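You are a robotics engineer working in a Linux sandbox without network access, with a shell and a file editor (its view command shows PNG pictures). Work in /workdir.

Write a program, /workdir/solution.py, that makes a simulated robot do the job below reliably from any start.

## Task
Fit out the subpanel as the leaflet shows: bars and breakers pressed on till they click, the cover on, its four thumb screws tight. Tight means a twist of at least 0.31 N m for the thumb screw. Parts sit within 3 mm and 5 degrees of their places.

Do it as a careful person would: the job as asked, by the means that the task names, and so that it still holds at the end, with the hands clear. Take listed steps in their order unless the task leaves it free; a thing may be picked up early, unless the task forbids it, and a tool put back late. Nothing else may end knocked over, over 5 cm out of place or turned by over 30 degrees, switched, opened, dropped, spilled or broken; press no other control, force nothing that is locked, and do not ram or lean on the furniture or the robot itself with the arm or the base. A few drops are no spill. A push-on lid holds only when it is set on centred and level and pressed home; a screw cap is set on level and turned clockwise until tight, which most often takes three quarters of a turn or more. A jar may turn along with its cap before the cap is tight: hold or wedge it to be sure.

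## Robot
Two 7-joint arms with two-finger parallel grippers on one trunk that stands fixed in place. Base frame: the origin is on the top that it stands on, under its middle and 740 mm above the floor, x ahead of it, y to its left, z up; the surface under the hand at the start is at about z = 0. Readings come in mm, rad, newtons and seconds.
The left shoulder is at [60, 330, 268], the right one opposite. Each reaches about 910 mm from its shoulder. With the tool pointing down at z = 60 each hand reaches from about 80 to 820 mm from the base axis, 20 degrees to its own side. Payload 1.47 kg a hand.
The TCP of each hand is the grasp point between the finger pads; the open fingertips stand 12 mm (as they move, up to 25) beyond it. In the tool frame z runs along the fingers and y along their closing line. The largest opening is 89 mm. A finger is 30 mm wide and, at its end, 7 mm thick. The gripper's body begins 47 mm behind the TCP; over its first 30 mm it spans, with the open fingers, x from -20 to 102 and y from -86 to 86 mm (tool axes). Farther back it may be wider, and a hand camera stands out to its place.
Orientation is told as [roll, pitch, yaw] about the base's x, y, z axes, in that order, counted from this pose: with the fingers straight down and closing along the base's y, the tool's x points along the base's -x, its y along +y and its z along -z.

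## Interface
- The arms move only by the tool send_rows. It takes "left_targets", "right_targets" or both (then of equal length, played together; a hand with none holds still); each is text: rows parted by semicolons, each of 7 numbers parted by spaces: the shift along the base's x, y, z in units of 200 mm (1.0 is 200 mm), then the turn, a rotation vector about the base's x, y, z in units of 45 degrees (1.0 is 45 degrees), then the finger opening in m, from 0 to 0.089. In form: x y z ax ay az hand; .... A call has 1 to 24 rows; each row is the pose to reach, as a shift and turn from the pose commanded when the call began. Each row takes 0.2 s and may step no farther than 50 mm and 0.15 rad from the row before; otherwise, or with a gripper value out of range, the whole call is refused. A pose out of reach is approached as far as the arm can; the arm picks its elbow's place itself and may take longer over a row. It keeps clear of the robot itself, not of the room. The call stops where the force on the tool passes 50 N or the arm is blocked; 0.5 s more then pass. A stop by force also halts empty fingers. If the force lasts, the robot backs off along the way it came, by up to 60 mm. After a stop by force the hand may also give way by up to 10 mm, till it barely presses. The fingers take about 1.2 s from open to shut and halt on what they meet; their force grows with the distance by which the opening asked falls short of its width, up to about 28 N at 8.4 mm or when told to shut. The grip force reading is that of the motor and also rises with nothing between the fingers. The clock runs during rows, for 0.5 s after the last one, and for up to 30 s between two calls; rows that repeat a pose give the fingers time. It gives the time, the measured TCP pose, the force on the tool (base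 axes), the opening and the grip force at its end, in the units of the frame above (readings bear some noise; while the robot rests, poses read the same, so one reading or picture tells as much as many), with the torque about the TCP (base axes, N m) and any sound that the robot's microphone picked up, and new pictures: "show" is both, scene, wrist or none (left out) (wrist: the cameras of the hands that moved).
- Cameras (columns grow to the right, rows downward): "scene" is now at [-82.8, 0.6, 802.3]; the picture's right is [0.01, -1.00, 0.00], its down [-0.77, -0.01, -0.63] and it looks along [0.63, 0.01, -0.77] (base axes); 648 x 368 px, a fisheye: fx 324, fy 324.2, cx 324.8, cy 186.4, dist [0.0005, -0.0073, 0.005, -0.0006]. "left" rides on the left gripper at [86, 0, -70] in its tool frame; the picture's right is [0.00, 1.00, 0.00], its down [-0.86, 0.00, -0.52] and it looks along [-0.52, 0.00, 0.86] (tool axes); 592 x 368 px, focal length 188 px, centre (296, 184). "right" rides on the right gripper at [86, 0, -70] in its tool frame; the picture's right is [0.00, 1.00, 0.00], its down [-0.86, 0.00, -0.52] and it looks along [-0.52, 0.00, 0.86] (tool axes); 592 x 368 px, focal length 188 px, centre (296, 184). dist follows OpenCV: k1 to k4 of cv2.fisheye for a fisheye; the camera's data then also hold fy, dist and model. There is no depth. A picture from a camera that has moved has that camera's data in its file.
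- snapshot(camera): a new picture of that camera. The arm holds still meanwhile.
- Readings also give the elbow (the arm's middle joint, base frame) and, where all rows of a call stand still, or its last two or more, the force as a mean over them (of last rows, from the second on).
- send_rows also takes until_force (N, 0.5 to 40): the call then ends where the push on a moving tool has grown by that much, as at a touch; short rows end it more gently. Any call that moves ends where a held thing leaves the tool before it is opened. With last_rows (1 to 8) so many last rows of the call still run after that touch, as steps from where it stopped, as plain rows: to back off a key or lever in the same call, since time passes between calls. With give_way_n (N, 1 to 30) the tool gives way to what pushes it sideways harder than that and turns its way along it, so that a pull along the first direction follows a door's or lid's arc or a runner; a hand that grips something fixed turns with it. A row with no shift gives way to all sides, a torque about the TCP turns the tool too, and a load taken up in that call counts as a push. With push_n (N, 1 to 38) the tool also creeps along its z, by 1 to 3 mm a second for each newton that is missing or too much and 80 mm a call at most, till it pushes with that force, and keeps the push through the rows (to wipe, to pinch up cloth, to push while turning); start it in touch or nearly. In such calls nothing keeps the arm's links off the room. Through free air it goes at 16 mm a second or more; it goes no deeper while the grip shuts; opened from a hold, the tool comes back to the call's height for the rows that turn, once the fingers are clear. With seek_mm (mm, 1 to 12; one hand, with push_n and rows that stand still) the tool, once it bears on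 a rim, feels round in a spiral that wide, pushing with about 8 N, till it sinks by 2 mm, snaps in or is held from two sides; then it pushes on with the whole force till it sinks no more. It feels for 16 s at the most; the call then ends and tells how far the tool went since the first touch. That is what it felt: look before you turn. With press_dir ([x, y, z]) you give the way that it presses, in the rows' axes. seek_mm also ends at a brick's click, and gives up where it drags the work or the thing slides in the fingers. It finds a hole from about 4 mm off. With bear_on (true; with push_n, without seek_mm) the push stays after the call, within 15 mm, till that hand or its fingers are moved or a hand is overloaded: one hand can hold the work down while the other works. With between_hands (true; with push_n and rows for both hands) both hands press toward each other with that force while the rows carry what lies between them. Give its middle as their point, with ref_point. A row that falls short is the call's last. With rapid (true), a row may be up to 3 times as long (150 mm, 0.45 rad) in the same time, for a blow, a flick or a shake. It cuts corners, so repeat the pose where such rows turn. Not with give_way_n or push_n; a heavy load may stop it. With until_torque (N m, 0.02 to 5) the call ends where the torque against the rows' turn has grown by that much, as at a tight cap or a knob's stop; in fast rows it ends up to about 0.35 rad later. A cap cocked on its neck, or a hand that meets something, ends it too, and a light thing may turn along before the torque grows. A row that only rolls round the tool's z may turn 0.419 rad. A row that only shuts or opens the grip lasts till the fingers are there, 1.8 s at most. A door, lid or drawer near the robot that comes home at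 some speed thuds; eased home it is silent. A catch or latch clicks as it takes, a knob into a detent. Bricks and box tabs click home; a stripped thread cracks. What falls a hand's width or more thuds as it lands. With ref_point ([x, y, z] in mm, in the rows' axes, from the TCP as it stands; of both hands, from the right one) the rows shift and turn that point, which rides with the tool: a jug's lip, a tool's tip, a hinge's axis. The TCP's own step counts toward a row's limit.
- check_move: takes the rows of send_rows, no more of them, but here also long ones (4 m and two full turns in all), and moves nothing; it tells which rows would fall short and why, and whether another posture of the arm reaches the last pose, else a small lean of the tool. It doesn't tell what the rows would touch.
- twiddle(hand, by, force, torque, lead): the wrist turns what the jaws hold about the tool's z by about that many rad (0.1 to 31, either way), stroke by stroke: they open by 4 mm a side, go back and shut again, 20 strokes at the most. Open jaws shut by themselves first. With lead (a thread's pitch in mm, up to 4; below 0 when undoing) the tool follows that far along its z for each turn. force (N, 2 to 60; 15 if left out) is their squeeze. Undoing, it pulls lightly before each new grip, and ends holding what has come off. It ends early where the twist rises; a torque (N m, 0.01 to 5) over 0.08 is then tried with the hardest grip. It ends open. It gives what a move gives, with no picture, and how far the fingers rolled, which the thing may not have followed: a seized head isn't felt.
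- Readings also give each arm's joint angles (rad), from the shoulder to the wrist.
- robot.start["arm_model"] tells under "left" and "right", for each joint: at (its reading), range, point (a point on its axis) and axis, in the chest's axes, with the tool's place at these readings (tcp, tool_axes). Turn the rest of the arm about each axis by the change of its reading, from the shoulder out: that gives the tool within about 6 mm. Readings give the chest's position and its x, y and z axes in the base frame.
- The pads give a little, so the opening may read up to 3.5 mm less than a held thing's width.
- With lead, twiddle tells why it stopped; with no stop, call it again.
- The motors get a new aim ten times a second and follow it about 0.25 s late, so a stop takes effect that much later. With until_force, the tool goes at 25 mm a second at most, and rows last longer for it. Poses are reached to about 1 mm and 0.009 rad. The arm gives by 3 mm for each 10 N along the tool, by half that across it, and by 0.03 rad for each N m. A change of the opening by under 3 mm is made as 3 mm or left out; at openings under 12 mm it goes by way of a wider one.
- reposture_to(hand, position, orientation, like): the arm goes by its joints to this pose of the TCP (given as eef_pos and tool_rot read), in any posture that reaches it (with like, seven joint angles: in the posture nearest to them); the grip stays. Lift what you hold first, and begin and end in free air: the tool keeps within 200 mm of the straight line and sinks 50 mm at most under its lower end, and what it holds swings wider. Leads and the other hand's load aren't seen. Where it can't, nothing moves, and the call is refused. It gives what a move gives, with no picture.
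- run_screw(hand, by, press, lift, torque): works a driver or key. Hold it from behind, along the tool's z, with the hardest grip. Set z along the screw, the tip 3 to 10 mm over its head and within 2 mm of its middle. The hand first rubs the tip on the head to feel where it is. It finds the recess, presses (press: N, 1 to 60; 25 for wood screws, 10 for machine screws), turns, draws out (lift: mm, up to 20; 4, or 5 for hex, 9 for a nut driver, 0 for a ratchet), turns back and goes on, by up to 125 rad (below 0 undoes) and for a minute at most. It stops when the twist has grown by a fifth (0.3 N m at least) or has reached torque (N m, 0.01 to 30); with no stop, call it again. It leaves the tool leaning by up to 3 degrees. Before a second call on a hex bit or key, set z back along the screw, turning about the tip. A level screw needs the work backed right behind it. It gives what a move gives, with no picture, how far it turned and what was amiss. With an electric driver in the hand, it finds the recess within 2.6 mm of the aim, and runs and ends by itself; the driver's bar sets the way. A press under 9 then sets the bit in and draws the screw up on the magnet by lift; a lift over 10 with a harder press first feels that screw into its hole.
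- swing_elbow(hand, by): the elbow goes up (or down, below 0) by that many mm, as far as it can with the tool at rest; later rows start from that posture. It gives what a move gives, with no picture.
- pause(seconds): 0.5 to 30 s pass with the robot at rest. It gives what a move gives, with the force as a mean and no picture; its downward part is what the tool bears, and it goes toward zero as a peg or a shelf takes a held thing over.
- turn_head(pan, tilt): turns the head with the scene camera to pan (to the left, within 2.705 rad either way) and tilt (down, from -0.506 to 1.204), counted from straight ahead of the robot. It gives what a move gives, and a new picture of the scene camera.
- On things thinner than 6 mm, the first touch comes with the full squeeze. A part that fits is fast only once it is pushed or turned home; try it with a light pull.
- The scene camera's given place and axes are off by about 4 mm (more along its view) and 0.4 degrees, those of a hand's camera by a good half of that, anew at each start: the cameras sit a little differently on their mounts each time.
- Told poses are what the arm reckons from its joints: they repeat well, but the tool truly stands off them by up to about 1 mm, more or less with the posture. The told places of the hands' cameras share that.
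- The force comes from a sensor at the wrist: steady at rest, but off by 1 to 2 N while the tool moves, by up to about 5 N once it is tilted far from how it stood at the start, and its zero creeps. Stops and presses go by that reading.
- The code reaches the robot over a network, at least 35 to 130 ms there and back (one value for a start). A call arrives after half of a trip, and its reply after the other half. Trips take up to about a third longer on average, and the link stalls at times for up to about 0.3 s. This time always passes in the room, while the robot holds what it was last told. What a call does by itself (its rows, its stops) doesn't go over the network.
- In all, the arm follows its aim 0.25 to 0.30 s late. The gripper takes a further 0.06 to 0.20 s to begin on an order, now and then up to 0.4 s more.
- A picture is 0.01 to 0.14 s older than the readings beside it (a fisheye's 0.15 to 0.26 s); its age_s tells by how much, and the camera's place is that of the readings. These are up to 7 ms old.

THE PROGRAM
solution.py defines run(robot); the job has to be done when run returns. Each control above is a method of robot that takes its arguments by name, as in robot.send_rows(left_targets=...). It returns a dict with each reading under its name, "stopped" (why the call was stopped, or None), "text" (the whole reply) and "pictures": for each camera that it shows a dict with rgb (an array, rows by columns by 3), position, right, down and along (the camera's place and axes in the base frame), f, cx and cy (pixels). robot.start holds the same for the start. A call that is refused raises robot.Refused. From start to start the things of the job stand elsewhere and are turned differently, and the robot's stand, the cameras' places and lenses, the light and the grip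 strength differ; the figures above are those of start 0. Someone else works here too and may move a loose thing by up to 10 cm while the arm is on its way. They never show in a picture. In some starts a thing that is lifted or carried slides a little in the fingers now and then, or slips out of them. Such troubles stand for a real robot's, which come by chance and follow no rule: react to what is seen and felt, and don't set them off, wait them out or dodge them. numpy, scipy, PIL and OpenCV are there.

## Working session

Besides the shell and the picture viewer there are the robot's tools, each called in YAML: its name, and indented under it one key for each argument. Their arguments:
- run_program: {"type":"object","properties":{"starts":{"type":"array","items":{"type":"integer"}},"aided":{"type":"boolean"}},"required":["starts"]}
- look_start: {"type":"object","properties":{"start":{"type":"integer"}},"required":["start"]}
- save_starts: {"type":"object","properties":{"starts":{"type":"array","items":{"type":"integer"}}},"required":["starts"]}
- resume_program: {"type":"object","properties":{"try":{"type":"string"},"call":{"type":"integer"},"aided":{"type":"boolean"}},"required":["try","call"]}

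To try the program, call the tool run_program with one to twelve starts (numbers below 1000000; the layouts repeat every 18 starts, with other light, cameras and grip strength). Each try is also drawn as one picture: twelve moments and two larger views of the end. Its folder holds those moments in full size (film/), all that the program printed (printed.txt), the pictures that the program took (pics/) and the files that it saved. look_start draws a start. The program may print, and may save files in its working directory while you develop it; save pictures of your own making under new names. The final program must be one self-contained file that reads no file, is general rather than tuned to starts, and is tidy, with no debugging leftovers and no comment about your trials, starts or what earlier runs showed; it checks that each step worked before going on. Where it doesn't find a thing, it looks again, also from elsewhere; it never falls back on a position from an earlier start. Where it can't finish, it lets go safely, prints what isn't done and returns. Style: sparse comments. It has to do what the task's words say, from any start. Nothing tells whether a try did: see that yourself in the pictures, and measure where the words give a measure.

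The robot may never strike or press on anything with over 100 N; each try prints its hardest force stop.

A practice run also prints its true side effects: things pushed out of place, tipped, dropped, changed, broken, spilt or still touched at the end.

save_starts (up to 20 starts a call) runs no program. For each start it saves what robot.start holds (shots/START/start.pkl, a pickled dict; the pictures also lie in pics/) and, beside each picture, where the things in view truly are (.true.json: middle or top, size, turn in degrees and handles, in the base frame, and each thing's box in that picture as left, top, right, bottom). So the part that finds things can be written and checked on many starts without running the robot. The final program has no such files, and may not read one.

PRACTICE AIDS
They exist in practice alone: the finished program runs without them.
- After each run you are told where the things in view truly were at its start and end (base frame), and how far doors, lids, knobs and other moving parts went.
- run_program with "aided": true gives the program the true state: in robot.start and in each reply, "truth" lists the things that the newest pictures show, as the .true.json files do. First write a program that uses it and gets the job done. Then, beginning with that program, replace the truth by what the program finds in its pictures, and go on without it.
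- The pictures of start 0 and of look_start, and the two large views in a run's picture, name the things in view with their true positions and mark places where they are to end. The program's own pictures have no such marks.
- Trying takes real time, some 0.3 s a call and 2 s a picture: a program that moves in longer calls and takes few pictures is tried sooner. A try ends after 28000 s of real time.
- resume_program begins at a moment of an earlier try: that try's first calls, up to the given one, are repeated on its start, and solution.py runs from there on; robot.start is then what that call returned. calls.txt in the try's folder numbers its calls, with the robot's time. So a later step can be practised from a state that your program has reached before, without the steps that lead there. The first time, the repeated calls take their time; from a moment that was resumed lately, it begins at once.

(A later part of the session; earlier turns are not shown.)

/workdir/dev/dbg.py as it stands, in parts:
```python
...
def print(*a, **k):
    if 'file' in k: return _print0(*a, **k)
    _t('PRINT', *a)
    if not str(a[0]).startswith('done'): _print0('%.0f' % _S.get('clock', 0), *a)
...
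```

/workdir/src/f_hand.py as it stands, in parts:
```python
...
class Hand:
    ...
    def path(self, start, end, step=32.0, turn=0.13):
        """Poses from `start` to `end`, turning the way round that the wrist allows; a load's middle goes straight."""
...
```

```bash
cd /workdir; grep -v '^ *[0-9]* #[0-9]*     \.' runs/012_start7/trace.txt | grep -v ' look ' | cut -c1-210 | head -150
```

```text
  31 #17   fit calibrate d [-0.3  3.3  0. ] turn [0.  0.  0.1] m 0.74
  31 #17   fit calibrate d [-0.   0.1  0. ] turn [ 0.  0. -0.] m 0.74
  31 #17 CAL right [498.1 -69.9   0. ] tilt 0 yaw 0.0 [-0.7 -0.3 -0.5  0.  -0.2 -0.1  0.2  0.  -0.2  0.4]
  51 #29   fit calibrate d [-0.3 -0.2  0. ] turn [ 0.   0.  -0.2] m 0.87
  51 #29   fit calibrate d [-0. -0.  0.] turn [0. 0. 0.] m 0.88
  51 #29 CAL left [497.8 -70.2   0. ] tilt 0 yaw -0.2 [-0.6  0.   0.4 -0.1 -0.4  0.  -0.   0.  -0.   0. ]
  67 #40 SURVEY cpu 12 board [484.1 274.1   0. ] tilt 0 yaw 8.7
  67 #40     green [362.  343.9  17.7] tilt 0 yaw 8.9
  67 #40     red [505.5 167.5  17.7] tilt 0 yaw 8.7
  67 #40     red [391.5 150.2  17.7] tilt 0 yaw 8.8
  67 #40     red [489.3 274.3  17.7] tilt 0 yaw 8.6
  67 #40     blue [497.4 220.8  17.7] tilt 0 yaw 8.7
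  67 #40     blue [481.  327.7  17.7] tilt 0 yaw 8.8
  67 #40     blue [372.5 274.9  17.7] tilt 0 yaw 8.5
  67 #40     white [472.8 381.1  17.7] tilt 0 yaw 8.9
  67 #40     white [382.1 212.4  17.7] tilt 0 yaw 8.6
  67 #40     screw [577.4 257.9   6.7] tilt 0 yaw 0.4
  67 #40     screw [568.4 317.    6.7] tilt 0 yaw 0.3
  67 #40     screw [559.6 376.3   6.7] tilt 0 yaw 1.1
  67 #40     screw [688.8 118.4   0. ] tilt 0 yaw -0.9
  67 #40     copper [634.  232.   17.7] tilt 0 yaw 8.8
  67 #40     silver [636.  338.5  17.7] tilt 0 yaw -6.5
  67 #40 PRINT done: finding the box and the parts
  67 #40 INSTALL silver [-72.   45.   29.6]
  85 #44 INSPECT silver [636.  338.5  23.5] -> [635.7 338.9  17.7] tilt 0 yaw -6.7 cpu 1
  85 #44 PLAN silver [635.7 338.9  17.7] tilt 0 yaw -6.7 -> [425.9 -25.   29.6] tilt 0 yaw 179.8 left cost 8 w 12 op 24 rel 17 g [ 0.  0. 28.] leans 0 0 cpu 0.5
  92 #47   fit pick d [-0.2 -0.1  0. ] turn [-0.   0.   0.1] m 0.87
 113 #59   in_hand d [ 0.3 -0.   0.2] turn [ 0.  -0.4 -0. ] m 0.66
 113 #59   fit sighted d [-0.  -0.4  0. ] turn [0.  0.  0.1] m 0.83
 134 #73 PRINT done: silver bar
 134 #73 INSTALL copper [ 74.  -45.   29.6]
 141 #78 INSPECT copper [634.  232.   23.5] -> [634.2 232.2  17.7] tilt 0 yaw 8.5 cpu 1
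 141 #78 PLAN copper [634.2 232.2  17.7] tilt 0 yaw 8.5 -> [ 571.6 -115.4   29.6] tilt 0 yaw -0.2 left cost 21 w 12 op 24 rel 17 g [ 0.  0. 28.] leans 0 0 cpu 0.7
 149 #81   fit pick d [-0.4  0.   0. ] turn [-0.   0.   0.2] m 0.83
 166 #92   in_hand d [-0.  -0.  -0.1] turn [-0.  -0.3 -0. ] m 0.72
 166 #92   fit sighted d [-0.2  0.3  0. ] turn [0. 0. 0.] m 0.85
 195 #108 PRINT done: copper bar
 195 #108 INSTALL white [ 0.  38.1 14.2]
 195 #108 PLAN white [382.1 212.4  17.7] tilt 0 yaw 8.6 -> [497.9 -32.1  14.2] tilt 0 yaw -0.2 right cost 3 w 44 op 56 rel 54 g [ 0.   0.  72.4] leans 0 0 cpu 0.4
 200 #111   fit pick d [ 0.2 -0.   0. ] turn [0.  0.  0.6] m 0.62
 217 #122   in_hand d [-1.2 -0.  -0.3] turn [ 0.  -0.6  0. ] m 0.50
 217 #122   fit sighted d [0.  0.1 0. ] turn [0.  0.  0.1] m 0.67
 240 #136 PRINT done: white breaker in slot 7
 240 #136 INSTALL white [  0.  -38.1  14.2]
 240 #136 PLAN white [472.8 381.1  17.7] tilt 0 yaw 8.9 -> [ 497.7 -108.3   14.2] tilt 0 yaw -0.2 left cost 6 w 44 op 56 rel 54 g [ 0.   0.  72.4] leans 0 0 cpu 0.3
 249 #140   fit pick d [-0.9  0.   0. ] turn [ 0.   0.  -0.4] m 0.79
 267 #151   in_hand d [-0.2  0.  -0.1] turn [ 0.  -0.6  0. ] m 0.69
 267 #151   fit sighted d [-0.1  0.3  0. ] turn [0.  0.  0.1] m 0.78
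 295 #170 PRINT done: white breaker in slot 4
 295 #170 INSTALL green [   0.  -101.6   14.2]
 295 #170 PLAN green [362.  343.9  17.7] tilt 0 yaw 8.9 -> [ 497.5 -171.8   14.2] tilt 0 yaw -0.2 right cost 14 w 44 op 56 rel 54 g [ 0.  -5.  71.7] leans 15 15 cpu 0.4
 309 #175   fit pick d [-0.3 -0.2  0. ] turn [0.  0.  0.2] m 0.76
 327 #186   in_hand d [-0.2 -0.  -0. ] turn [-0.  -0.4 -0. ] m 0.59
 327 #186   fit sighted d [0.1 0.7 0. ] turn [0.  0.  0.4] m 0.73
 353 #203 PRINT done: green breaker in slot 1
 353 #203 INSTALL red [  0.  -63.5  14.2]
 353 #203 PLAN red [505.5 167.5  17.7] tilt 0 yaw 8.7 -> [ 497.6 -133.7   14.2] tilt 0 yaw -0.2 right cost 5 w 44 op 56 rel 54 g [ 0.   0.  72.4] leans 0 0 cpu 0.4
 358 #206   fit pick d [0.1 0.7 0. ] turn [ 0.   0.  -0.2] m 0.55
 374 #214   in_hand d [-1.3 -0.   0.3] turn [-0.   0.5  0. ] m 0.54
 374 #214   fit sighted d [0.1 0.6 0. ] turn [0.  0.  0.3] m 0.78
 382 #223   in_hand d [ 1. -0.  0.] turn [-0.   0.6  0. ] m 0.52
 382 #223   fit sighted d [0.4 0.6 0. ] turn [0.  0.  0.3] m 0.77
 387 #228   in_hand d [ 0.3 -0.  -0.2] turn [-0.   0.6  0. ] m 0.47
 387 #228   fit sighted d [0.5 0.2 0. ] turn [0.  0.  0.2] m 0.76
 408 #240 PRINT done: red breaker in slot 3
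 408 #240 INSTALL red [  0.  -12.7  14.2]
 408 #240 PLAN red [391.5 150.2  17.7] tilt 0 yaw 8.8 -> [497.7 -82.9  14.2] tilt 0 yaw -0.2 right cost 0 w 44 op 56 rel 54 g [ 0.   0.  72.4] leans 0 0 cpu 0.4
 412 #242   fit pick d [ 0.5 -0.   0. ] turn [ 0.  0. -0.] m 0.70
 429 #253   in_hand d [-1.1  0.   0.3] turn [-0.  -0.2 -0. ] m 0.47
 429 #253   fit sighted d [0.2 0.2 0. ] turn [0.  0.  0.2] m 0.71
 453 #268 PRINT done: red breaker in slot 5
 453 #268 INSTALL red [ 0.  88.9 14.2]
 453 #268 PLAN red [489.3 274.3  17.7] tilt 0 yaw 8.6 -> [498.   18.7  14.2] tilt 0 yaw -0.2 left cost 4 w 44 op 56 rel 54 g [ 0.   0.  72.4] leans 0 0 cpu 0.5
 463 #272   fit pick d [-0.4 -0.1  0. ] turn [0.  0.  0.1] m 0.78
 480 #283   in_hand d [ 0.5 -0.   0.1] turn [-0.   0.3  0. ] m 0.68
 480 #283   fit sighted d [-0.3  0.2  0. ] turn [0. 0. 0.] m 0.87
 505 #300 PRINT done: red breaker in slot 9
 505 #300 INSTALL blue [ 0.  12.7 14.2]
 505 #300 PLAN blue [497.4 220.8  17.7] tilt 0 yaw 8.7 -> [497.8 -57.5  14.2] tilt 0 yaw -0.2 left cost 0 w 44 op 56 rel 54 g [ 0.   0.  72.4] leans 0 0 cpu 0.4
 510 #303   fit pick d [-0.5 -0.1  0. ] turn [0.  0.  0.1] m 0.81
 527 #314   in_hand d [0.5 0.  0.1] turn [-0.   0.2  0. ] m 0.61
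 527 #314   fit sighted d [-0.3  0.4  0. ] turn [ 0.  0. -0.] m 0.84
 536 #322   in_hand d [0.1 0.  0.1] turn [ 0.  -0.1 -0. ] m 0.61
 536 #322   fit sighted d [-0.2  0.3  0. ] turn [ 0.  0. -0.] m 0.82
 546 #330   in_hand d [-0.1  0.   0. ] turn [-0.   0.1  0. ] m 0.60
 546 #330   fit sighted d [-0.3  0.2  0. ] turn [0. 0. 0.] m 0.83
 553 #338   in_hand d [-0.   0.   0.1] turn [ 0.  -0.1 -0. ] m 0.61
 553 #338   fit sighted d [-0.2  0.4  0. ] turn [0. 0. 0.] m 0.84
 559 #342   in_hand d [-0.1  0.  -0. ] turn [-0.  0.  0.] m 0.61
 559 #342   fit sighted d [-0.3  0.5  0. ] turn [ 0.  0. -0.] m 0.85
 569 #350   in_hand d [0.5 0.  0.3] turn [-0.   0.1  0. ] m 0.61
 569 #350   fit sighted d [-0.2  0.4  0. ] turn [ 0.  0. -0.] m 0.83
 594 #366 PRINT done: blue breaker in slot 6
 594 #366 INSTALL blue [ 0.  63.5 14.2]
 594 #366 PLAN blue [372.5 274.9  17.7] tilt 0 yaw 8.5 -> [498.   -6.7  14.2] tilt 0 yaw -0.2 left cost 10 w 44 op 56 rel 54 g [ 0.  -5.  71.7] leans 15 15 cpu 0.3
 598 #369   fit pick d [ 0.4 -0.5  0. ] turn [0.  0.  0.3] m 0.80
 615 #380   in_hand d [-0.3 -0.  -0.1] turn [-0.   0.5  0. ] m 0.64
 615 #380   fit sighted d [-0.2 -0.1  0. ] turn [ 0.   0.  -0.1] m 0.88
 623 #388   in_hand d [ 0.7 -0.  -0.2] turn [-0.   0.5  0. ] m 0.63
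 623 #388   fit sighted d [-0.4 -0.1  0. ] turn [ 0.  0. -0.] m 0.89
 634 #396   in_hand d [ 0.1 -0.   0.2] turn [ 0.  -0.1 -0. ] m 0.64
 634 #396   fit sighted d [-0.2 -0.2  0. ] turn [ 0.   0.  -0.1] m 0.87
 642 #404   in_hand d [-0.4 -0.  -0.1] turn [ 0.  -0.3 -0. ] m 0.64
 642 #404   fit sighted d [-0.2 -0.2  0. ] turn [ 0.   0.  -0.1] m 0.88
 646 #408   in_hand d [ 0.2 -0.  -0.1] turn [-0.   0.4  0. ] m 0.63
 646 #408   fit sighted d [-0.2  0.   0. ] turn [ 0.   0.  -0.1] m 0.88
 657 #416   in_hand d [-0.4 -0.   0. ] turn [ 0.  -0.2 -0. ] m 0.64
 657 #416   fit sighted d [-0.2  0.1  0. ] turn [ 0.   0.  -0.1] m 0.87
 663 #422   in_hand d [ 0.4 -0.  -0.1] turn [-0.   0.1  0. ] m 0.60
 663 #422   fit sighted d [-0.2  0.2  0. ] turn [ 0.   0.  -0.1] m 0.87
 670 #429   in_hand d [-0.4 -0.   0.3] turn [ 0.  -0.4 -0. ] m 0.66
 670 #429   fit sighted d [-0.3  0.1  0. ] turn [ 0.   0.  -0.1] m 0.86
 683 #440 PRINT blue: it does not go into its place; trying again
 683 #440 LET GO
 699 #448 INSPECT blue [372.2 274.5 136.7] -> None cpu 10
 699 #448 HUNT blue
 722 #457 SURVEY cpu 2 board [484.2 274.2   0. ] tilt 0 yaw 8.7
 722 #457     blue [480.9 328.   17.7] tilt 0 yaw 8.8
 722 #457     blue [372.5 275.   17.7] tilt 0 yaw 7.8
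 722 #457     screw [577.5 258.1   6.7] tilt 0 yaw 0.4
 722 #457     screw [568.5 317.3   6.7] tilt 0 yaw 0.3
 722 #457     screw [559.6 376.5   6.7] tilt 0 yaw 1.5
 722 #457     screw [688.6 118.4   0. ] tilt 0 yaw -0.1
 729 #461 INSPECT blue [480.9 328.   50. ] -> [480.9 327.6  17.7] tilt 0 yaw 8.8 cpu 0
 729 #461 PLAN blue [480.9 327.6  17.7] tilt 0 yaw 8.8 -> [498.   -6.7  14.2] tilt 0 yaw -0.2 left cost 0 w 44 op 56 rel 54 g [ 0.   0.  72.4] leans 0 0 cpu 0.3
 733 #463   fit pick d [-0.1  0.2  0. ] turn [ 0.   0.  -0.2] m 0.82
 750 #474   in_hand d [-0.2 -0.  -0.1] turn [ 0.  -0.1  0. ] m 0.54
 750 #474   fit sighted d [-0.3  0.1  0. ] turn [ 0.  0. -0.] m 0.84
 780 #490 PRINT done: blue breaker in slot 8
 780 #490 INSTALL blue [  0.  114.3  14.2]
 780 #490 PLAN blue [372.5 275.   17.7] tilt 0 yaw 7.8 -> [498.1  44.1  14.2] tilt 0 yaw -0.2 left cost 9 w 44 op 56 rel 54 g [ 0.  -5.  71.7] leans 15 15 cpu 0.5
 785 #493   fit pick d [ 0.5 -0.7  0. ] turn [-0.   0.   0.9] m 0.76
 799 #500   in_hand d [ 0.5 -0.  -0.2] turn [-0.   0.7  0. ] m 0.63
 799 #500   fit sighted d [-0.2 -0.   0. ] turn [ 0.   0.  -0.1] m 0.90
 822 #513 PRINT done: blue breaker in slot 10
 822 #513 INSTALL cover
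 832 #519   fit locate_cover d [-0.4  0.5 -1.2] turn [-0.2 -0.  -0.1] m 0.89
 832 #519 COVER [ 385.2 -484.1   19.8] tilt 2 yaw 116.4
 842 #523   fit pick_cover d [0.1 0.2 0. ] turn [-0.  -0.   0.1] m 0.85
 856 #532   fit cover_in_hand d [ 1.  -0.1  7.2] turn [0.2 9.1 0.4] m 0.84
 864 #536   fit cover_in_hand d [-0.1 -0.6  0.4] turn [ 0.2 -0.1 -0.1] m 0.88
 869 #542   fit cover_in_hand d [ 0.2  0.2 -0.7] turn [ 0.   0.2 -0. ] m 0.89
 888 #554   fit locate_cover d [-0.2  0.7 -0.2] turn [-0.3  0.2  0.1] m 0.83
 888 #554 COVER [498.4 -70.3  56.6] tilt 0 yaw -0.2
 888 #554 PRINT done: cover
 888 #554 INSTALL screw [  83. -148.   51.]
 898 #559 INSPECT screw [688.6 118.4  14.1] -> [688.8 119.1   0. ] tilt 0 yaw -1.6 cpu 0
 898 #559 PLAN screw [688.8 119.1   0. ] tilt 0 yaw -1.6 -> [581.2  77.6  51. ] tilt 0 yaw -150.2 left cost 12 w 25 op 37 rel 35 g [-0.   0.  42.3] leans 0 0 cpu 0.8
 909 #563   fit pick d [-0.1 -0.2  0. ] turn [0. 0. 0.] m 0.86
 929 #574   in_hand d [-0.1  0.   0.2] turn [-0.   0.3 -0. ] m 0.74
```

View /workdir/runs/012_start7/film.png

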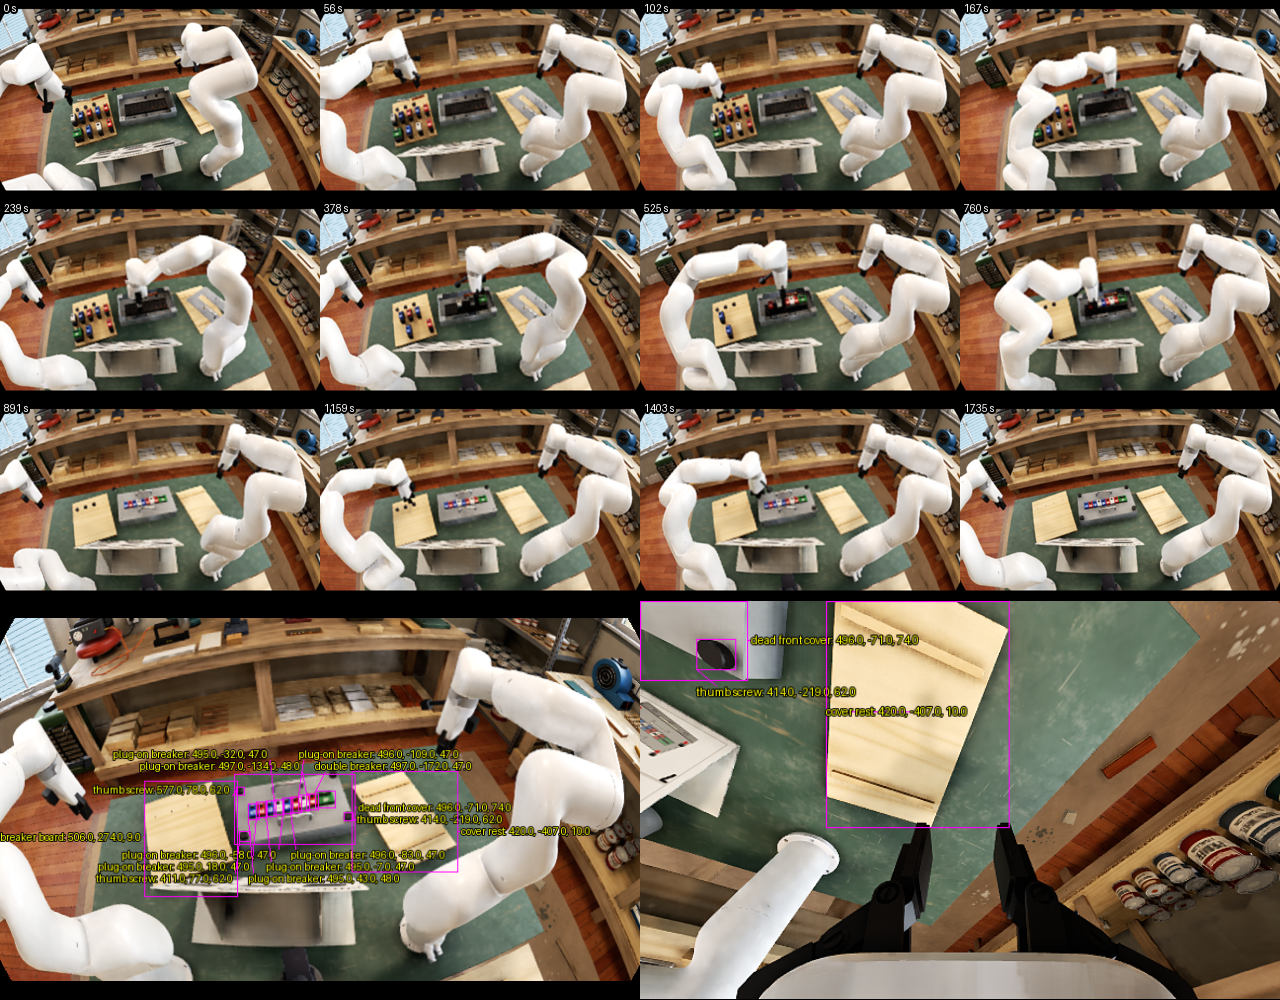

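```bash
cd /workdir && awk '$1>=527 && $1<=595' runs/012_start7/trace.txt | cut -c1-200
```

```text
 527 #313     . l slide<lower<travel<put [497.9 -58.2 156.5] ln [-0. -0.] yaw -90 F [ 0.2 -0.4 -1. ] op 44.0
 527 #314    look 39 l put<carry
 527 #314   in_hand d [0.5 0.  0.1] turn [-0.   0.2  0. ] m 0.61
 527 #314   fit sighted d [-0.3  0.4  0. ] turn [ 0.  0. -0.] m 0.84
 528 #315     . l follow<go<put<carry [497.2 -58.1 134.4] ln [0. 0.] yaw -90 F [ 0.1 -0.5 -1. ] op 44.0
 529 #316     . l settle_at<go<put<carry [498.5 -57.3 134.2] ln [-0.  0.] yaw -90 F [ 0.  -0.5 -1. ] op 44.0
 530 #317     . l settle_at<go<put<carry [497.1 -58.  134.8] ln [-0.  0.] yaw -90 F [ 0.1 -0.5 -1. ] op 44.0
 531 #318     . l settle_at<go<put<carry [497.2 -57.9 134.3] ln [-0.  0.] yaw -90 F [ 0.1 -0.4 -1. ] op 44.0
 532 #319     . l settle_at<go<put<carry [498.2 -58.2 134. ] ln [-0.  0.] yaw -90 F [ 0.1 -0.5 -1.1] op 44.0
 535 #320     . l slide<lower<put<carry [498.4 -57.9 113.1] ln [-0.  0.] yaw -90 F [ 0.1 -0.7  0.3] op 44.0 stopped in row 11 (left hand): TOUCH; the commanded pose now
 536 #321     . l slide<put<carry [497.4 -57.6 156.2] ln [-0.  0.] yaw -90 F [ 0.  -0.3 -1.2] op 44.0
 536 #322    look 40 l put<carry
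 536 #322   in_hand d [0.1 0.  0.1] turn [ 0.  -0.1 -0. ] m 0.61
 536 #322   fit sighted d [-0.2  0.3  0. ] turn [ 0.  0. -0.] m 0.82
 538 #323     . l follow<go<put<carry [498.2 -58.2 133.9] ln [-0.  0.] yaw -90 F [ 0.  -0.4 -0.9] op 44.0
 538 #324     . l settle_at<go<put<carry [498.2 -58.1 134.2] ln [-0.  0.] yaw -90 F [ 0.1 -0.4 -0.8] op 44.0
 539 #325     . l settle_at<go<put<carry [497.3 -57.9 135. ] ln [-0.  0.] yaw -90 F [ 0.1 -0.3 -1. ] op 44.0
 540 #326     . l settle_at<go<put<carry [497.2 -57.9 134.1] ln [-0.  0.] yaw -90 F [ 0.  -0.4 -1. ] op 44.0
 541 #327     . l settle_at<go<put<carry [497.1 -57.9 134.1] ln [-0.  0.] yaw -90 F [ 0.2 -0.4 -0.9] op 44.0
 544 #328     . l slide<lower<put<carry [498.  -58.6 113.3] ln [-0. -0.] yaw -90 F [ 0.  -0.2  0.5] op 44.0 stopped in row 12 (left hand): TOUCH; the commanded pose now
 546 #329     . l slide<put<carry [497.3 -58.  156.5] ln [-0.  0.] yaw -90 F [-0.2 -0.5 -1.1] op 44.0
 546 #330    look 41 l put<carry
 546 #330   in_hand d [-0.1  0.   0. ] turn [-0.   0.1  0. ] m 0.60
 546 #330   fit sighted d [-0.3  0.2  0. ] turn [0. 0. 0.] m 0.83
 547 #331     . l follow<go<put<carry [497.6 -57.2 133.7] ln [-0.  0.] yaw -90 F [ 0.  -0.4 -0.8] op 44.0
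 548 #332     . l settle_at<go<put<carry [497.5 -57.2 134. ] ln [-0.  0.] yaw -90 F [ 0.1 -0.5 -1. ] op 44.0
 549 #333     . l settle_at<go<put<carry [497.5 -57.2 134. ] ln [-0.  0.] yaw -90 F [ 0.1 -0.4 -1. ] op 44.0
 550 #334     . l settle_at<go<put<carry [497.5 -57.2 134. ] ln [-0.  0.] yaw -90 F [ 0.1 -0.3 -1. ] op 44.0
 550 #335     . l settle_at<go<put<carry [497.4 -57.4 134.9] ln [-0.  0.] yaw -90 F [ 0.1 -0.4 -0.9] op 44.0
 552 #336     . l slide<lower<put<carry [497.7 -57.  129.3] ln [-0.  0.] yaw -90 F [ 0.  -0.3  0.4] op 44.0 stopped in row 5 (left hand): TOUCH; the commanded pose now 
 553 #337     . l slide<put<carry [497.5 -56.8 156.6] ln [-0.  0.] yaw -90 F [ 0.1 -0.3 -1. ] op 44.0
 553 #338    look 42 l put<carry
 553 #338   in_hand d [-0.   0.   0.1] turn [ 0.  -0.1 -0. ] m 0.61
 553 #338   fit sighted d [-0.2  0.4  0. ] turn [0. 0. 0.] m 0.84
 555 #339     . l follow<go<put<carry [497.8 -58.7 134.1] ln [-0.  0.] yaw -90 F [ 0.  -0.2 -0.8] op 44.0
 558 #340     . l slide<lower<put<carry [497.6 -58.9 113.2] ln [-0. -0.] yaw -90 F [0.  0.1 0.6] op 44.0 stopped in row 12 (left hand): TOUCH; the commanded pose now
 559 #341     . l slide<put<carry [497.5 -59.  156.2] ln [-1.  0.] yaw -90 F [ 0.3 -0.3 -1. ] op 44.0
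 559 #342    look 43 l put<carry
 559 #342   in_hand d [-0.1  0.  -0. ] turn [-0.  0.  0.] m 0.61
 559 #342   fit sighted d [-0.3  0.5  0. ] turn [ 0.  0. -0.] m 0.85
 561 #343     . l follow<go<put<carry [498.9 -57.  134.1] ln [ 0. -0.] yaw -90 F [ 0.1 -0.3 -0.7] op 44.0
 562 #344     . l settle_at<go<put<carry [498.7 -58.1 134.6] ln [-0. -0.] yaw -90 F [ 0.  -0.3 -0.9] op 44.0
 562 #345     . l settle_at<go<put<carry [498.8 -58.  134.5] ln [-0. -0.] yaw -90 F [ 0.  -0.2 -0.9] op 44.0
 563 #346     . l settle_at<go<put<carry [497.9 -56.8 134.4] ln [-0. -0.] yaw -90 F [-0.1 -0.3 -0.9] op 44.0
 564 #347     . l settle_at<go<put<carry [498.7 -57.9 133.7] ln [-0. -0.] yaw -90 F [ 0.  -0.2 -1. ] op 44.0
 567 #348     . l slide<lower<put<carry [498.6 -57.9 113.2] ln [-0.  0.] yaw -90 F [ 0.  -0.3  0.5] op 44.0 stopped in row 12 (left hand): TOUCH; the commanded pose now
 569 #349     . l slide<put<carry [498.4 -57.7 156.8] ln [-0. -0.] yaw -90 F [ 0.1 -0.3 -1.3] op 44.0
 569 #350    look 44 l put<carry
 569 #350   in_hand d [0.5 0.  0.3] turn [-0.   0.1  0. ] m 0.61
 569 #350   fit sighted d [-0.2  0.4  0. ] turn [ 0.  0. -0.] m 0.83
 570 #351     . l follow<go<put<carry [497.  -58.4 134. ] ln [-1.  0.] yaw -90 F [-0.1 -0.3 -0.8] op 44.0
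 571 #352     . l settle_at<go<put<carry [496.9 -58.3 134.2] ln [-1.  0.] yaw -90 F [-0.2 -0.3 -0.8] op 44.0
 572 #353     . l settle_at<go<put<carry [496.  -58.  134.7] ln [-1.  0.] yaw -90 F [-0.1 -0.2 -0.9] op 44.0
 573 #354     . l settle_at<go<put<carry [497.2 -58.3 134.5] ln [-1.  0.] yaw -90 F [-0.1 -0.3 -1. ] op 44.0
 574 #355     . l settle_at<go<put<carry [497.1 -58.3 134.5] ln [-1.  0.] yaw -90 F [-0.1 -0.3 -1. ] op 44.0
 578 #356     . l slide<lower<put<carry [496.3 -58.   93.7] ln [-0.  0.] yaw -90 F [-0.4  0.   0.4] op 44.0 stopped in row 21 (left hand): TOUCH; the commanded pose now
 580 #357     . l grip<release<put<carry [496.3 -58.   93.7] ln [-0.  0.] yaw -90 F [-0.1 -0.3  0.1] op 54.3
 581 #358     . l follow<rise<press_home [496.6 -57.3 128.8] ln [-1.  0.] yaw -90 F [-0.2 -0.2 -0.1] op 54.3
 584 #359     . l follow<travel<press_home [483.9 -57.9 128.3] ln [ 0. -0.] yaw 180 F [-0.1 -0.2  0. ] op 0.0
 585 #360     . l slide<lower<travel<press_home [483.4 -58.3 109.8] ln [ 0. -0.] yaw 180 F [-0.1 -0.4  0.2] op 0.0
 586 #361     . l settle_at<press_home [483.8 -57.2 110.2] ln [ 0. -0.] yaw 180 F [-0.1 -0.5  0.2] op 0.0
 590 #362     . l slide<lower<press_home [484.1 -57.8  95.4] ln [ 0. -0.] yaw 180 F [-0.3 -0.2  0.8] op 0.0 stopped in row 16 (left hand): TOUCH; the commanded pose now
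 591 #363     . l slide<press<press_home [484.2 -58.   95.3] ln [ 0. -0.] yaw 180 F [-3.1  2.1  9.2] op 0.0
 592 #364     . l slide<press<press_home [483.8 -57.9  95. ] ln [-0. -0.] yaw 180 F [-2.9  2.7 16.2] op 0.0
 592 #365     . l slide<press<press_home [483.6 -57.5  94.3] ln [-0. -1.] yaw 180 F [-0.5  1.8 20.9] op 0.0 heard: snap
 594 #366     . l slide<press_home [481.3 -54.1 110.2] ln [ 0. -0.] yaw 180 F [-0.1 -0.3 -0.1] op 0.0
 594 #366 PRINT done: blue breaker in slot 6
 594 #366 INSTALL blue [ 0.  63.5 14.2]
 594 #366 PLAN blue [372.5 274.9  17.7] tilt 0 yaw 8.5 -> [498.   -6.7  14.2] tilt 0 yaw -0.2 left cost 10 w 44 op 56 rel 54 g [ 0.  -5.  71.7] leans 15 15 cpu 0.3
 595 #367     . l follow<rise<travel<pick [480.5 -53.8 128.3] ln [ 0. -0.] yaw -180 F [-0.1 -0.3  0. ] op 0.0
```

```bash
cd /workdir && awk '$1>=900' runs/012_start7/trace.txt | grep -v ' look ' | grep -v 'follow<\|settle_at' | cut -c1-230 | head -90
```

```text
 909 #562     . l slide<lower<travel<pick [689.  119.7  87.5] ln [ 0. -0.] yaw -77 F [-0.6 -0.5  0.1] op 37.2
 909 #563   fit pick d [-0.1 -0.2  0. ] turn [0. 0. 0.] m 0.86
 919 #569     . l slide<lower<pick<carry [688.1 119.3  43. ] ln [ 0. -0.] yaw -77 F [-0.5 -0.5  0.1] op 37.2
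 920 #570     . l grip<pick<carry [688.  119.4  42.9] ln [ 0. -0.] yaw -77 F [-0.5 -0.7  0.3] op 24.9
 929 #573     . l slide<lower<travel<put [581.4  77.9 113.3] ln [-0. -0.] yaw 135 F [-0.5 -0.6 -0.2] op 24.9
 929 #574   in_hand d [-0.1  0.   0.2] turn [-0.   0.3 -0. ] m 0.74
 929 #574   fit sighted d [0.5 0.3 0. ] turn [0. 0. 0.] m 0.82
 936 #580     . l slide<lower<put<carry [581.8  77.5  94.3] ln [0. 0.] yaw 135 F [-0.7 -0.4  0.4] op 24.9 stopped in row 12 (left hand): TOUCH; the commanded pose now
 937 #581     . l grip<release<put<carry [582.3  77.2  94.3] ln [0. 0.] yaw 135 F [-0.5 -0.7  0.1] op 34.3
 937 #581 PLAN screw [581.2  77.6  51. ] tilt 0 yaw -150.2 -> [ 580.3 -218.4   51. ] tilt 0 yaw -150.2 right cost 8 w 25 op 37 rel 35 g [ 0.   0.  42.3] leans 0 0 cpu 0.5
 948 #585   fit pick d [-0.2  0.5  0. ] turn [0. 0. 0.] m 0.78
 957 #591     . r slide<lower<pick<carry [581.1  77.5  92.3] ln [-0. -0.] yaw -105 F [-0.3  0.2  0. ] op 37.2
 959 #592     . r grip<pick<carry [580.9  77.6  93.5] ln [-0. -0.] yaw -105 F [-1.  -0.1  0.3] op 24.4
 965 #595     . r slide<lower<travel<put [ 580.1 -218.9  112.6] ln [-0.  0.] yaw -105 F [-0.3  0.   0.1] op 24.4
 965 #596   in_hand d [-5.4  0.   4.9] turn [-0.  -0.2 -0. ] m 0.72
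 965 #596   fit sighted d [-0.4 -0.4  0. ] turn [0. 0. 0.] m 0.99
 970 #600     . r slide<lower<put<carry [ 581.6 -214.3  101.3] ln [0. 0.] yaw -105 F [-0.2  0.   0.5] op 24.4 stopped in row 11 (right hand): TOUCH; the commanded pose no
 971 #601     . r slide<put<carry [ 581.4 -214.2  116.9] ln [0. 0.] yaw -105 F [-0.1  0.1 -0.2] op 24.4
 971 #602   in_hand d [ 0.1 -0.  -0.2] turn [ 0.  -0.3 -0. ] m 0.76
 971 #602   fit sighted d [-0.4 -0.4  0. ] turn [0. 0. 0.] m 0.98
 979 #608     . r slide<lower<put<carry [ 581.3 -214.9  101.2] ln [0. 0.] yaw -105 F [-0.4 -0.1  0.4] op 24.4 stopped in row 11 (right hand): TOUCH; the commanded pose no
 980 #609     . r slide<put<carry [ 581.2 -215.   116.9] ln [0. 0.] yaw -105 F [ 0.   0.3 -0.1] op 24.4
 980 #610   in_hand d [ 0.   0.  -0.2] turn [ 0.  -0.3  0. ] m 0.79
 980 #610   fit sighted d [-0.4 -0.4  0. ] turn [0. 0. 0.] m 0.98
 984 #613     . r slide<lower<put<carry [ 580.8 -213.5  101.3] ln [ 1. -0.] yaw -105 F [-0.4 -0.1  0.4] op 24.4 stopped in row 10 (right hand): TOUCH; the commanded pose no
 986 #614     . r slide<put<carry [ 580.4 -213.8  116.9] ln [ 1. -0.] yaw -105 F [-0.3  0.5  0.1] op 24.4
 986 #615   in_hand d [-0.1  0.  -0.2] turn [-0.  -0.3 -0. ] m 0.83
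 986 #615   fit sighted d [-0.3 -0.5  0. ] turn [0. 0. 0.] m 0.98
 993 #621     . r slide<lower<put<carry [ 581.3 -215.6  101. ] ln [ 1. -0.] yaw -105 F [-0.3  0.1  0.3] op 24.4 stopped in row 11 (right hand): TOUCH; the commanded pose no
 994 #622     . r slide<put<carry [ 580.7 -215.9  116.8] ln [ 1. -0.] yaw -105 F [-0.2  0.4 -0.2] op 24.4
 994 #623   in_hand d [ 0.2  0.  -0.1] turn [-0.  -0.2 -0. ] m 0.78
 994 #623   fit sighted d [-0.3 -0.3  0. ] turn [0. 0. 0.] m 0.95
1001 #629     . r slide<lower<put<carry [ 582.4 -215.3  101.2] ln [ 1. -0.] yaw -105 F [-0.4  0.1  0.6] op 24.4 stopped in row 10 (right hand): TOUCH; the commanded pose no
1002 #630     . r slide<put<carry [ 582.2 -215.7  116.7] ln [ 1. -0.] yaw -105 F [-0.5  0.2 -0.3] op 24.4
1002 #631   in_hand d [ 0.5 -0.  -0.1] turn [-0.  -0.2  0. ] m 0.85
1002 #631   fit sighted d [-0.5 -0.3  0. ] turn [0. 0. 0.] m 0.98
1006 #633     . r slide<lower<put<carry [ 579.6 -214.9  101.1] ln [ 1. -0.] yaw -105 F [-0.5  0.1  0.6] op 24.4 stopped in row 11 (right hand): TOUCH; the commanded pose no
1007 #634     . r slide<put<carry [ 579.2 -215.7  116.5] ln [ 1. -0.] yaw -105 F [-0.3  0.2 -0.5] op 24.4
1007 #635   in_hand d [-0.1  0.  -0. ] turn [ 0.  -0.1 -0. ] m 0.81
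1007 #635   fit sighted d [-0.2 -0.4  0. ] turn [0. 0. 0.] m 0.97
1014 #641     . r slide<lower<put<carry [ 580.9 -213.9  101.1] ln [ 1. -0.] yaw -105 F [-0.3  0.3  0.5] op 24.4 stopped in row 10 (right hand): TOUCH; the commanded pose no
1015 #642     . r slide<put<carry [ 580.8 -214.3  117. ] ln [ 1. -0.] yaw -105 F [-0.4  0.1 -0.3] op 24.4
1015 #643   in_hand d [ 0.1  0.  -0. ] turn [ 0. -0. -0.] m 0.85
1015 #643   fit sighted d [-0.4 -0.3  0. ] turn [0. 0. 0.] m 0.95
1024 #650     . r slide<lower<put<carry [ 580.9 -218.5   99.7] ln [ 1. -0.] yaw -105 F [-0.4 -0.5  0.4] op 24.4 stopped in row 12 (right hand): TOUCH; the commanded pose no
1025 #651     . r grip<release<put<carry [ 580.8 -217.6   99.7] ln [ 1. -0.] yaw -105 F [-0.4 -0.1  0.1] op 34.3
1028 #654     . r slide<lower<travel<tighten [ 580.3 -218.4  123.3] ln [ 0. -0.] yaw -90 F [-0.6  0.2  0.3] op 37.6
1028 #655   fit tighten d [ 0.  -0.1  0. ] turn [0. 0. 0.] m 0.65
1036 #661     . r slide<lower<tighten [ 580.2 -218.5   91.5] ln [ 0. -0.] yaw -90 F [-0.7  0.4 -0.2] op 37.6
1101 #662     . r tighten [ 579.9 -217.8   90.4] ln [ 0. -1.] yaw 30 F [-0.4  0.2 -0.1] op 37.6 fingers rolled: 19.897 strokes: 7
1136 #663     . r tighten [ 580.3 -217.9   88.7] ln [-0. -0.] yaw 131 F [-0.2  0.4  0.2] op 36.3 fingers rolled: 5.445 strokes: 4 stopped: the twist at the wrist rose to the torque asked for
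1138 #664     . r slide<tighten [ 580.4 -218.   118.3] ln [-0. -0.] yaw 131 F [ 0.1 -0.2 -0.1] op 39.6
1138 #665   fit tighten d [ 0.   0.  -0.9] turn [0. 0. 0.] m 0.64
1138 #665 PRINT done: thumb screw 1
1138 #665 INSTALL screw [ -83. -148.   51.]
1148 #671 INSPECT screw [577.5 258.1  20.8] -> [577.8 258.1   6.7] tilt 0 yaw 0.3 cpu 0
1148 #671 PLAN screw [577.8 258.1   6.7] tilt 0 yaw 0.3 -> [ 414.4 -217.9   51. ] tilt 0 yaw -150.2 left cost 4 w 25 op 37 rel 35 g [-0.  -0.  42.3] leans 0 0 cpu 0.7
1158 #674     . l slide<lower<travel<pick [578.5 258.4  94.2] ln [-0.  0.] yaw -105 F [-0.3 -1.  -0.1] op 36.3
1158 #675   fit pick d [-0.2 -0.2  0. ] turn [0. 0. 0.] m 0.84
1168 #681     . l slide<lower<pick<carry [577.5 258.3  49.6] ln [-0. -0.] yaw -105 F [-0.5 -1.  -0.2] op 36.3
1169 #682     . l grip<pick<carry [577.4 258.3  49.7] ln [-0. -0.] yaw -105 F [-0.6 -1.1  0. ] op 24.9
1180 #686     . l slide<lower<travel<put [ 414.7 -218.5  113.6] ln [0. 0.] yaw 105 F [-0.4 -1.  -0.3] op 24.9
1180 #687   in_hand d [-0.7  0.   0.1] turn [0.  0.2 0. ] m 0.91
1180 #687   fit sighted d [-0.3 -0.9  0. ] turn [0. 0. 0.] m 0.84
1188 #693     . l slide<lower<put<carry [ 414.4 -219.9   93.6] ln [0. 0.] yaw 105 F [-0.3 -0.5 -0.3] op 24.9 stopped in row 11 (left hand): TOUCH; the commanded pose now
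1189 #694     . l grip<release<put<carry [ 414.4 -219.9   93.5] ln [0. 0.] yaw 105 F [-0.5 -1.1 -0.3] op 34.8
1193 #697     . l slide<lower<travel<tighten [ 413.8 -217.9  123. ] ln [ 0. -0.] yaw 90 F [-0.5 -1.1 -0.3] op 37.6
1193 #698   fit tighten d [ 0.  -1.4  0. ] turn [0. 0. 0.] m 0.87
1200 #704     . l slide<lower<tighten [ 414.  -220.2   93.1] ln [-0.  0.] yaw 90 F [-0.7 -1.1 -0.2] op 37.6
1264 #705     . l tighten [ 413.9 -219.2   90.7] ln [ 0. -0.] yaw -61 F [-0.6 -1.1 -0.5] op 37.6 the left upper arm leant on something, up to 39 N hardest press of base, trunk or arm so far: 39 N fingers rolled: 18.326 strokes: 7
1312 #706     . l tighten [ 414.3 -219.7   90.5] ln [0. 0.] yaw 116 F [-0.7 -1.2 -0.4] op 37.6 hardest press of base, trunk or arm so far: 39 N fingers rolled: 7.016 strokes: 5 stopped: the twist at the wrist rose to the torque as
1314 #707     . l slide<tighten [ 414.2 -219.4  120.4] ln [0. 0.] yaw 116 F [-0.7 -1.1 -0.7] op 40.7 hardest press of base, trunk or arm so far: 39 N
1314 #708   fit tighten d [ 0.   0.  -1.5] turn [0. 0. 0.] m 0.81
1314 #708 PRINT done: thumb screw 2
1314 #708 INSTALL screw [ 83. 148.  51.]
1333 #718 INSPECT screw [568.5 317.3  20.8] -> [577.8 379.8   6.7] tilt 0 yaw -0.2 cpu 1
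1333 #718 PLAN screw [577.8 379.8   6.7] tilt 0 yaw -0.2 -> [581.2  77.6  51. ] tilt 0 yaw -150.2 left cost 8 w 25 op 37 rel 35 g [ 7.7  2.1 42.3] leans 0 0 cpu 0.9
1340 #720     . l slide<lower<travel<pick [585.6 382.5  94.3] ln [-0. -0.] yaw -165 F [-0.9 -1.3 -0.1] op 36.7 hardest press of base, trunk or arm so far: 39 N
1340 #721   fit pick d [-0.2  0.   0. ] turn [0. 0. 0.] m 0.87
1350 #727     . l slide<lower<pick<carry [585.3 382.8  49.7] ln [-0. -0.] yaw -165 F [-0.7 -1.2 -0.3] op 36.7 hardest press of base, trunk or arm so far: 39 N
1351 #728     . l grip<pick<carry [585.3 382.8  49.8] ln [-0. -0.] yaw -165 F [-0.5 -1.4  0.1] op 24.9 hardest press of base, trunk or arm so far: 39 N
1360 #732     . l slide<lower<travel<put [575.1  71.8 112.8] ln [ 0. -0.] yaw 45 F [-0.8 -1.1 -0.3] op 24.9 hardest press of base, trunk or arm so far: 39 N
1360 #733   in_hand d [-0.3 -0.   0.1] turn [-0.  0. -0.] m 0.73
1360 #733   fit sighted d [-2.3 -0.2  0. ] turn [0. 0. 0.] m 0.86
1367 #739     . l slide<lower<put<carry [573.   71.2  97.5] ln [-0. -0.] yaw 45 F [-0.9 -1.1  0.1] op 24.9 hardest press of base, trunk or arm so far: 39 N stopped in row 10 (left hand): TOUCH; the commanded pose now
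1368 #740     . l slide<put<carry [573.5  71.4 113.7] ln [-0. -0.] yaw 45 F [-0.8 -1.1 -0.4] op 24.9 hardest press of base, trunk or arm so far: 39 N
1368 #741   in_hand d [ 0. -0.  0.] turn [0. 0. 0.] m 0.75
1368 #741   fit sighted d [-2.1 -0.1  0. ] turn [0. 0. 0.] m 0.87
1373 #744     . l slide<lower<put<carry [572.9  71.5  97. ] ln [-0. -0.] yaw 45 F [-1.1 -1.2 -0.3] op 24.9 hardest press of base, trunk or arm so far: 39 N stopped in row 11 (left hand): TOUCH; the commanded pose now
1374 #745     . l slide<put<carry [573.1  71.6 113.8] ln [-0. -0.] yaw 45 F [-0.8 -1.2 -0.6] op 24.9 hardest press of base, trunk or arm so far: 39 N
```

```bash
cd /workdir && cat > dev/tr.sh <<'E'
#!/bin/bash
# tr.sh run t0 t1 [all]
f=/workdir/runs/$1/trace.txt
if [ "$4" = all ]; then awk -v a=$2 -v b=$3 '$1>=a && $1<=b' $f
elif [ "$4" = top ]; then awk -v a=$2 -v b=$3 '$1>=a && $1<=b' $f | grep -v '^ *[0-9]* #[0-9]*     \.' | grep -v ' look '
else awk -v a=$2 -v b=$3 '$1>=a && $1<=b' $f | grep -v 'follow<\|settle_at<'; fi | sed 's/hardest press of base, trunk or arm so far: [0-9]* N//; s/stopped in row \([0-9]*\) ([a-z]* hand): /@\1 /; s/; the commanded.*//; s/<carry//; s/slide<lower/lower/; s/  */ /g; s/-0\.\([] ]\)/0\1/g; s/\.\([] ]\)/\1/g' | cut -c1-190
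E
chmod +x dev/tr.sh; grep -h 'leant' runs/012_*/trace.txt | cut -c1-200; python3 - <<'E'
import sys; sys.path.insert(0,'dev'); from util import *
for s in (0,3,6,7):
    L=pickle.load(open(f'runs/012_start{s}/log.pkl','rb')); last={}
    print('start',s)
    for i,l in enumerate(L):
        for t in l['truth'] or []:
            if t['name'] in ('subpanel box','breaker board','cover rest'):
                v=(*t['centre'][:2],t['yaw'])
                if last.get(t['name'])!=v: print(' ',i,int(l['clock']),t['name'],v)
                last[t['name']]=v
E
```

```text
 305 #180     . l follow<travel<press_home [484.8 -57.9 128.2] ln [-0.  0.] yaw 0 F [-0.1  0.6 -0.3] op 0.0 the left upper arm leant on something, up to 11 N
 310 #182     . l slide<lower<press_home [485.  -58.7  95.4] ln [-0.  0.] yaw -0 F [0.1 0.3 0.5] op 0.0 the left upper arm leant on something, up to 4 N stopped in row 17 (left hand): TOUCH; the comma
 466 #281     . l slide<lower<put<carry [499.2 -85.5 129.6] ln [0. 0.] yaw -90 F [-0.1  0.7  0.4] op 44.1 the left upper arm leant on something, up to 8 N stopped in row 4 (left hand): TOUCH; the comm
 476 #289     . l slide<lower<put<carry [498.1 -84.8  93.5] ln [1. 0.] yaw -90 F [0.3 0.7 0.6] op 44.1 the left upper arm leant on something, up to 23 N stopped in row 21 (left hand): TOUCH; the comma
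1235 #721     . l follow<travel<carry [485.4 129.2 142.1] ln [ 45. -18.] yaw -158 F [-0.3 -0.5  0.1] op 24.4 the left upper arm leant on something, up to 19 N
1243 #723     . l slide<lower<let_go [467.8 218.7  77.4] ln [ 57. -16.] yaw -106 F [-0.1 -0.3  0.3] op 24.4 the left forearm leant on something, up to 8 N
1247 #724     . l slide<lower<let_go [470.4 216.6  47. ] ln [ 57. -16.] yaw -105 F [-0.3  0.   0.1] op 24.4 the left forearm leant on something, up to 47 N hardest press of base, trunk or arm so far: 
1248 #725     . l grip<release<let_go [471.  216.6  48.4] ln [ 56. -16.] yaw -105 F [-0.1 -0.3  0.2] op 30.4 the left forearm leant on something, up to 34 N hardest press of base, trunk or arm so far:
1249 #726     . l follow<rise<let_go [470.2 216.7 128.7] ln [ 56. -16.] yaw -105 F [ 0.1 -0.5  0. ] op 30.4 the left forearm leant on something, up to 25 N hardest press of base, trunk or arm so far: 
1366 #811     . l slide<lower<let_go [476.2 216.2  90.5] ln [66. -9.] yaw -114 F [ 0.2 -0.6 -0.1] op 24.4 the left forearm leant on something, up to 26 N hardest press of base, trunk or arm so far: 56
1369 #812     . l slide<lower<let_go [479.7 212.4  69.1] ln [65. -9.] yaw -113 F [-0.1 -0.4  0.1] op 24.4 the left forearm leant on something, up to 59 N hardest press of base, trunk or arm so far: 59
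1371 #813     . l grip<release<let_go [479.5 212.4  68.8] ln [65. -8.] yaw -113 F [ 0.  -0.1  0.8] op 30.4 the left forearm leant on something, up to 40 N hardest press of base, trunk or arm so far: 5
1372 #814     . l follow<rise<let_go [478.  213.6 130.6] ln [66. -9.] yaw -113 F [ 0.  -0.6  0.1] op 30.4 the left forearm leant on something, up to 39 N hardest press of base, trunk or arm so far: 59
1388 #821     . l slide<lower<travel<pick [480.6 207.8  91.1] ln [ 64. -15.] yaw -103 F [-0.2 -0.6  0.3] op 37.6 the left forearm leant on something, up to 14 N hardest press of base, trunk or arm so 
1389 #823     . l follow<go<pick<carry [481.  210.   90.9] ln [ 64. -15.] yaw -104 F [ 0.  -0.3  0.2] op 37.6 the left forearm leant on something, up to 9 N hardest press of base, trunk or arm so far:
1390 #824     . l settle_at<go<pick<carry [481.  210.1  91. ] ln [ 64. -15.] yaw -104 F [-0.2 -0.5  0.1] op 37.6 the left forearm leant on something, up to 6 N hardest press of base, trunk or arm so f
1394 #825     . l slide<lower<pick<carry [481.9 205.   74.2] ln [ 62. -15.] yaw -103 F [0.3 0.  0.1] op 37.6 the left forearm leant on something, up to 52 N hardest press of base, trunk or arm so far:
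1420 #839     . l slide<lower<pick<carry [483.1 204.7  66.2] ln [ 63. -15.] yaw -103 F [ 0.  -0.6  0.1] op 36.4 the left forearm leant on something, up to 52 N hardest press of base, trunk or arm so f
  82 #41     . l follow<travel<view_from<close_views [636.4 339.9 129.9] ln [0. 0.] yaw 90 F [-0.2  0.4  0. ] op 88.9 the left upper arm leant on something, up to 6 N
 598 #368     . l follow<travel<pick<carry [373.8 268.9 135.5] ln [15.  2.] yaw 99 F [ 0.  -0.7 -0.2] op 55.7 the left upper arm leant on something, up to 4 N
 898 #558     . l follow<travel<view_from<close_views [688.1 117.5 131.8] ln [ 0. -0.] yaw 60 F [-0.6 -0.7 -0.4] op 88.9 the left upper arm leant on something, up to 23 N
 904 #560     . l follow<travel<pick<carry [689.  119.2 128.4] ln [-0. -0.] yaw -151 F [-0.6 -0.8 -0.3] op 37.2 the left upper arm leant on something, up to 18 N
1264 #705     . l tighten [ 413.9 -219.2   90.7] ln [ 0. -0.] yaw -61 F [-0.6 -1.1 -0.5] op 37.6 the left upper arm leant on something, up to 39 N hardest press of base, trunk or arm so far: 39 N fing
start 0
  27 230 breaker board (511.0, 209.0, 90.0)
  28 247 subpanel box (498.0, -120.0, 90.0)
  30 297 cover rest (476.0, -441.0, 86.0)
  62 851 cover rest (493.0, -446.0, 85.0)
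  89 1102 subpanel box (495.0, -122.0, 91.0)
  252 2680 subpanel box (496.0, -121.0, 91.0)
  253 2700 subpanel box (504.0, -174.0, 95.0)
  253 2700 cover rest (494.0, -453.0, 86.0)
start 3
start 6
start 7
  25 217 subpanel box (498.0, -70.0, 90.0)
  26 249 breaker board (484.0, 274.0, 99.0)
```

```bash
cd /workdir && grep -c leant runs/012_*/trace.txt; head -5 runs/012_start7/calls.txt | cut -c1-300; grep -n '^ *41\b' runs/012_start7/calls.txt | cut -c1-300; ls runs/012_start7/film; cat runs/012_start7/pics/042_left.json | head -c 1200; python3 - <<'E'
import pickle
s=pickle.load(open('shots/7/start.pkl','rb'))
for j in s['arm_model']['left']['joints'] if 'joints' in s['arm_model']['left'] else s['arm_model']['left']: print(j)
print(s['arm_model']['left'])
E
```

```text
runs/012_start0/trace.txt:0
runs/012_start13/trace.txt:0
runs/012_start3/trace.txt:4
runs/012_start6/trace.txt:14
runs/012_start7/trace.txt:5
runs/012_start8/trace.txt:0
1 1.2 s send_rows
2 5.2 s reposture_to
3 9.1 s reposture_to
4 10.9 s send_rows
5 13.3 s send_rows
41:41 81.6 s send_rows
00_0s.png
01_56s.png
02_102s.png
03_167s.png
04_239s.png
05_378s.png
06_525s.png
07_760s.png
08_891s.png
09_1159s.png
10_1403s.png
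11_1735s.png
{"position": [510.2, 274.2, 271.3], "right": [0.0013, -1.0, 0.0017], "down": [-0.8561, -0.0002, 0.5169], "along": [-0.5169, -0.0021, -0.8561], "f": 188.2, "cx": 296.0, "cy": 184.0, "age_s": 0.04}at
range
point
axis
slides
tcp
tool_axes
{'at': [0.75747, -0.73234, -0.43773, 2.27155, -0.28903, 1.55404, -2.71346], 'range': [[-3.05433, 3.05433], [-2.02458, 2.05949], [-3.05433, 3.05433], [-0.05236, 3.15905], [-3.05433, 3.05433], [-1.65806, 3.10669], [-3.05433, 3.05433]], 'point': [[60.0, 330.0, 0.0], [60.0, 330.0, 0.0], [-82.4, 464.6, 217.9], [-41.4, 456.5, 249.7], [280.5, 334.0, 318.4], [280.5, 334.0, 318.4], [349.7, 302.6, 221.4]], 'axis': [[0.0, 0.0, -1.0], [0.6871, 0.7266, 0.0], [0.4859, -0.4594, -0.7436], [0.3933, 0.8746, -0.2834], [-0.9099, 0.4145, 0.0165], [0.4146, 0.91, 0.0016], [-0.001, -0.0013, 1.0]], 'slides': [False, False, False, False, False, False, False], 'tcp': [349.9, 302.8, 71.6], 'tool_axes': [[-1.0, -0.0006, -0.001], [-0.0006, 1.0, 0.0013], [0.001, 0.0013, -1.0]]}
```

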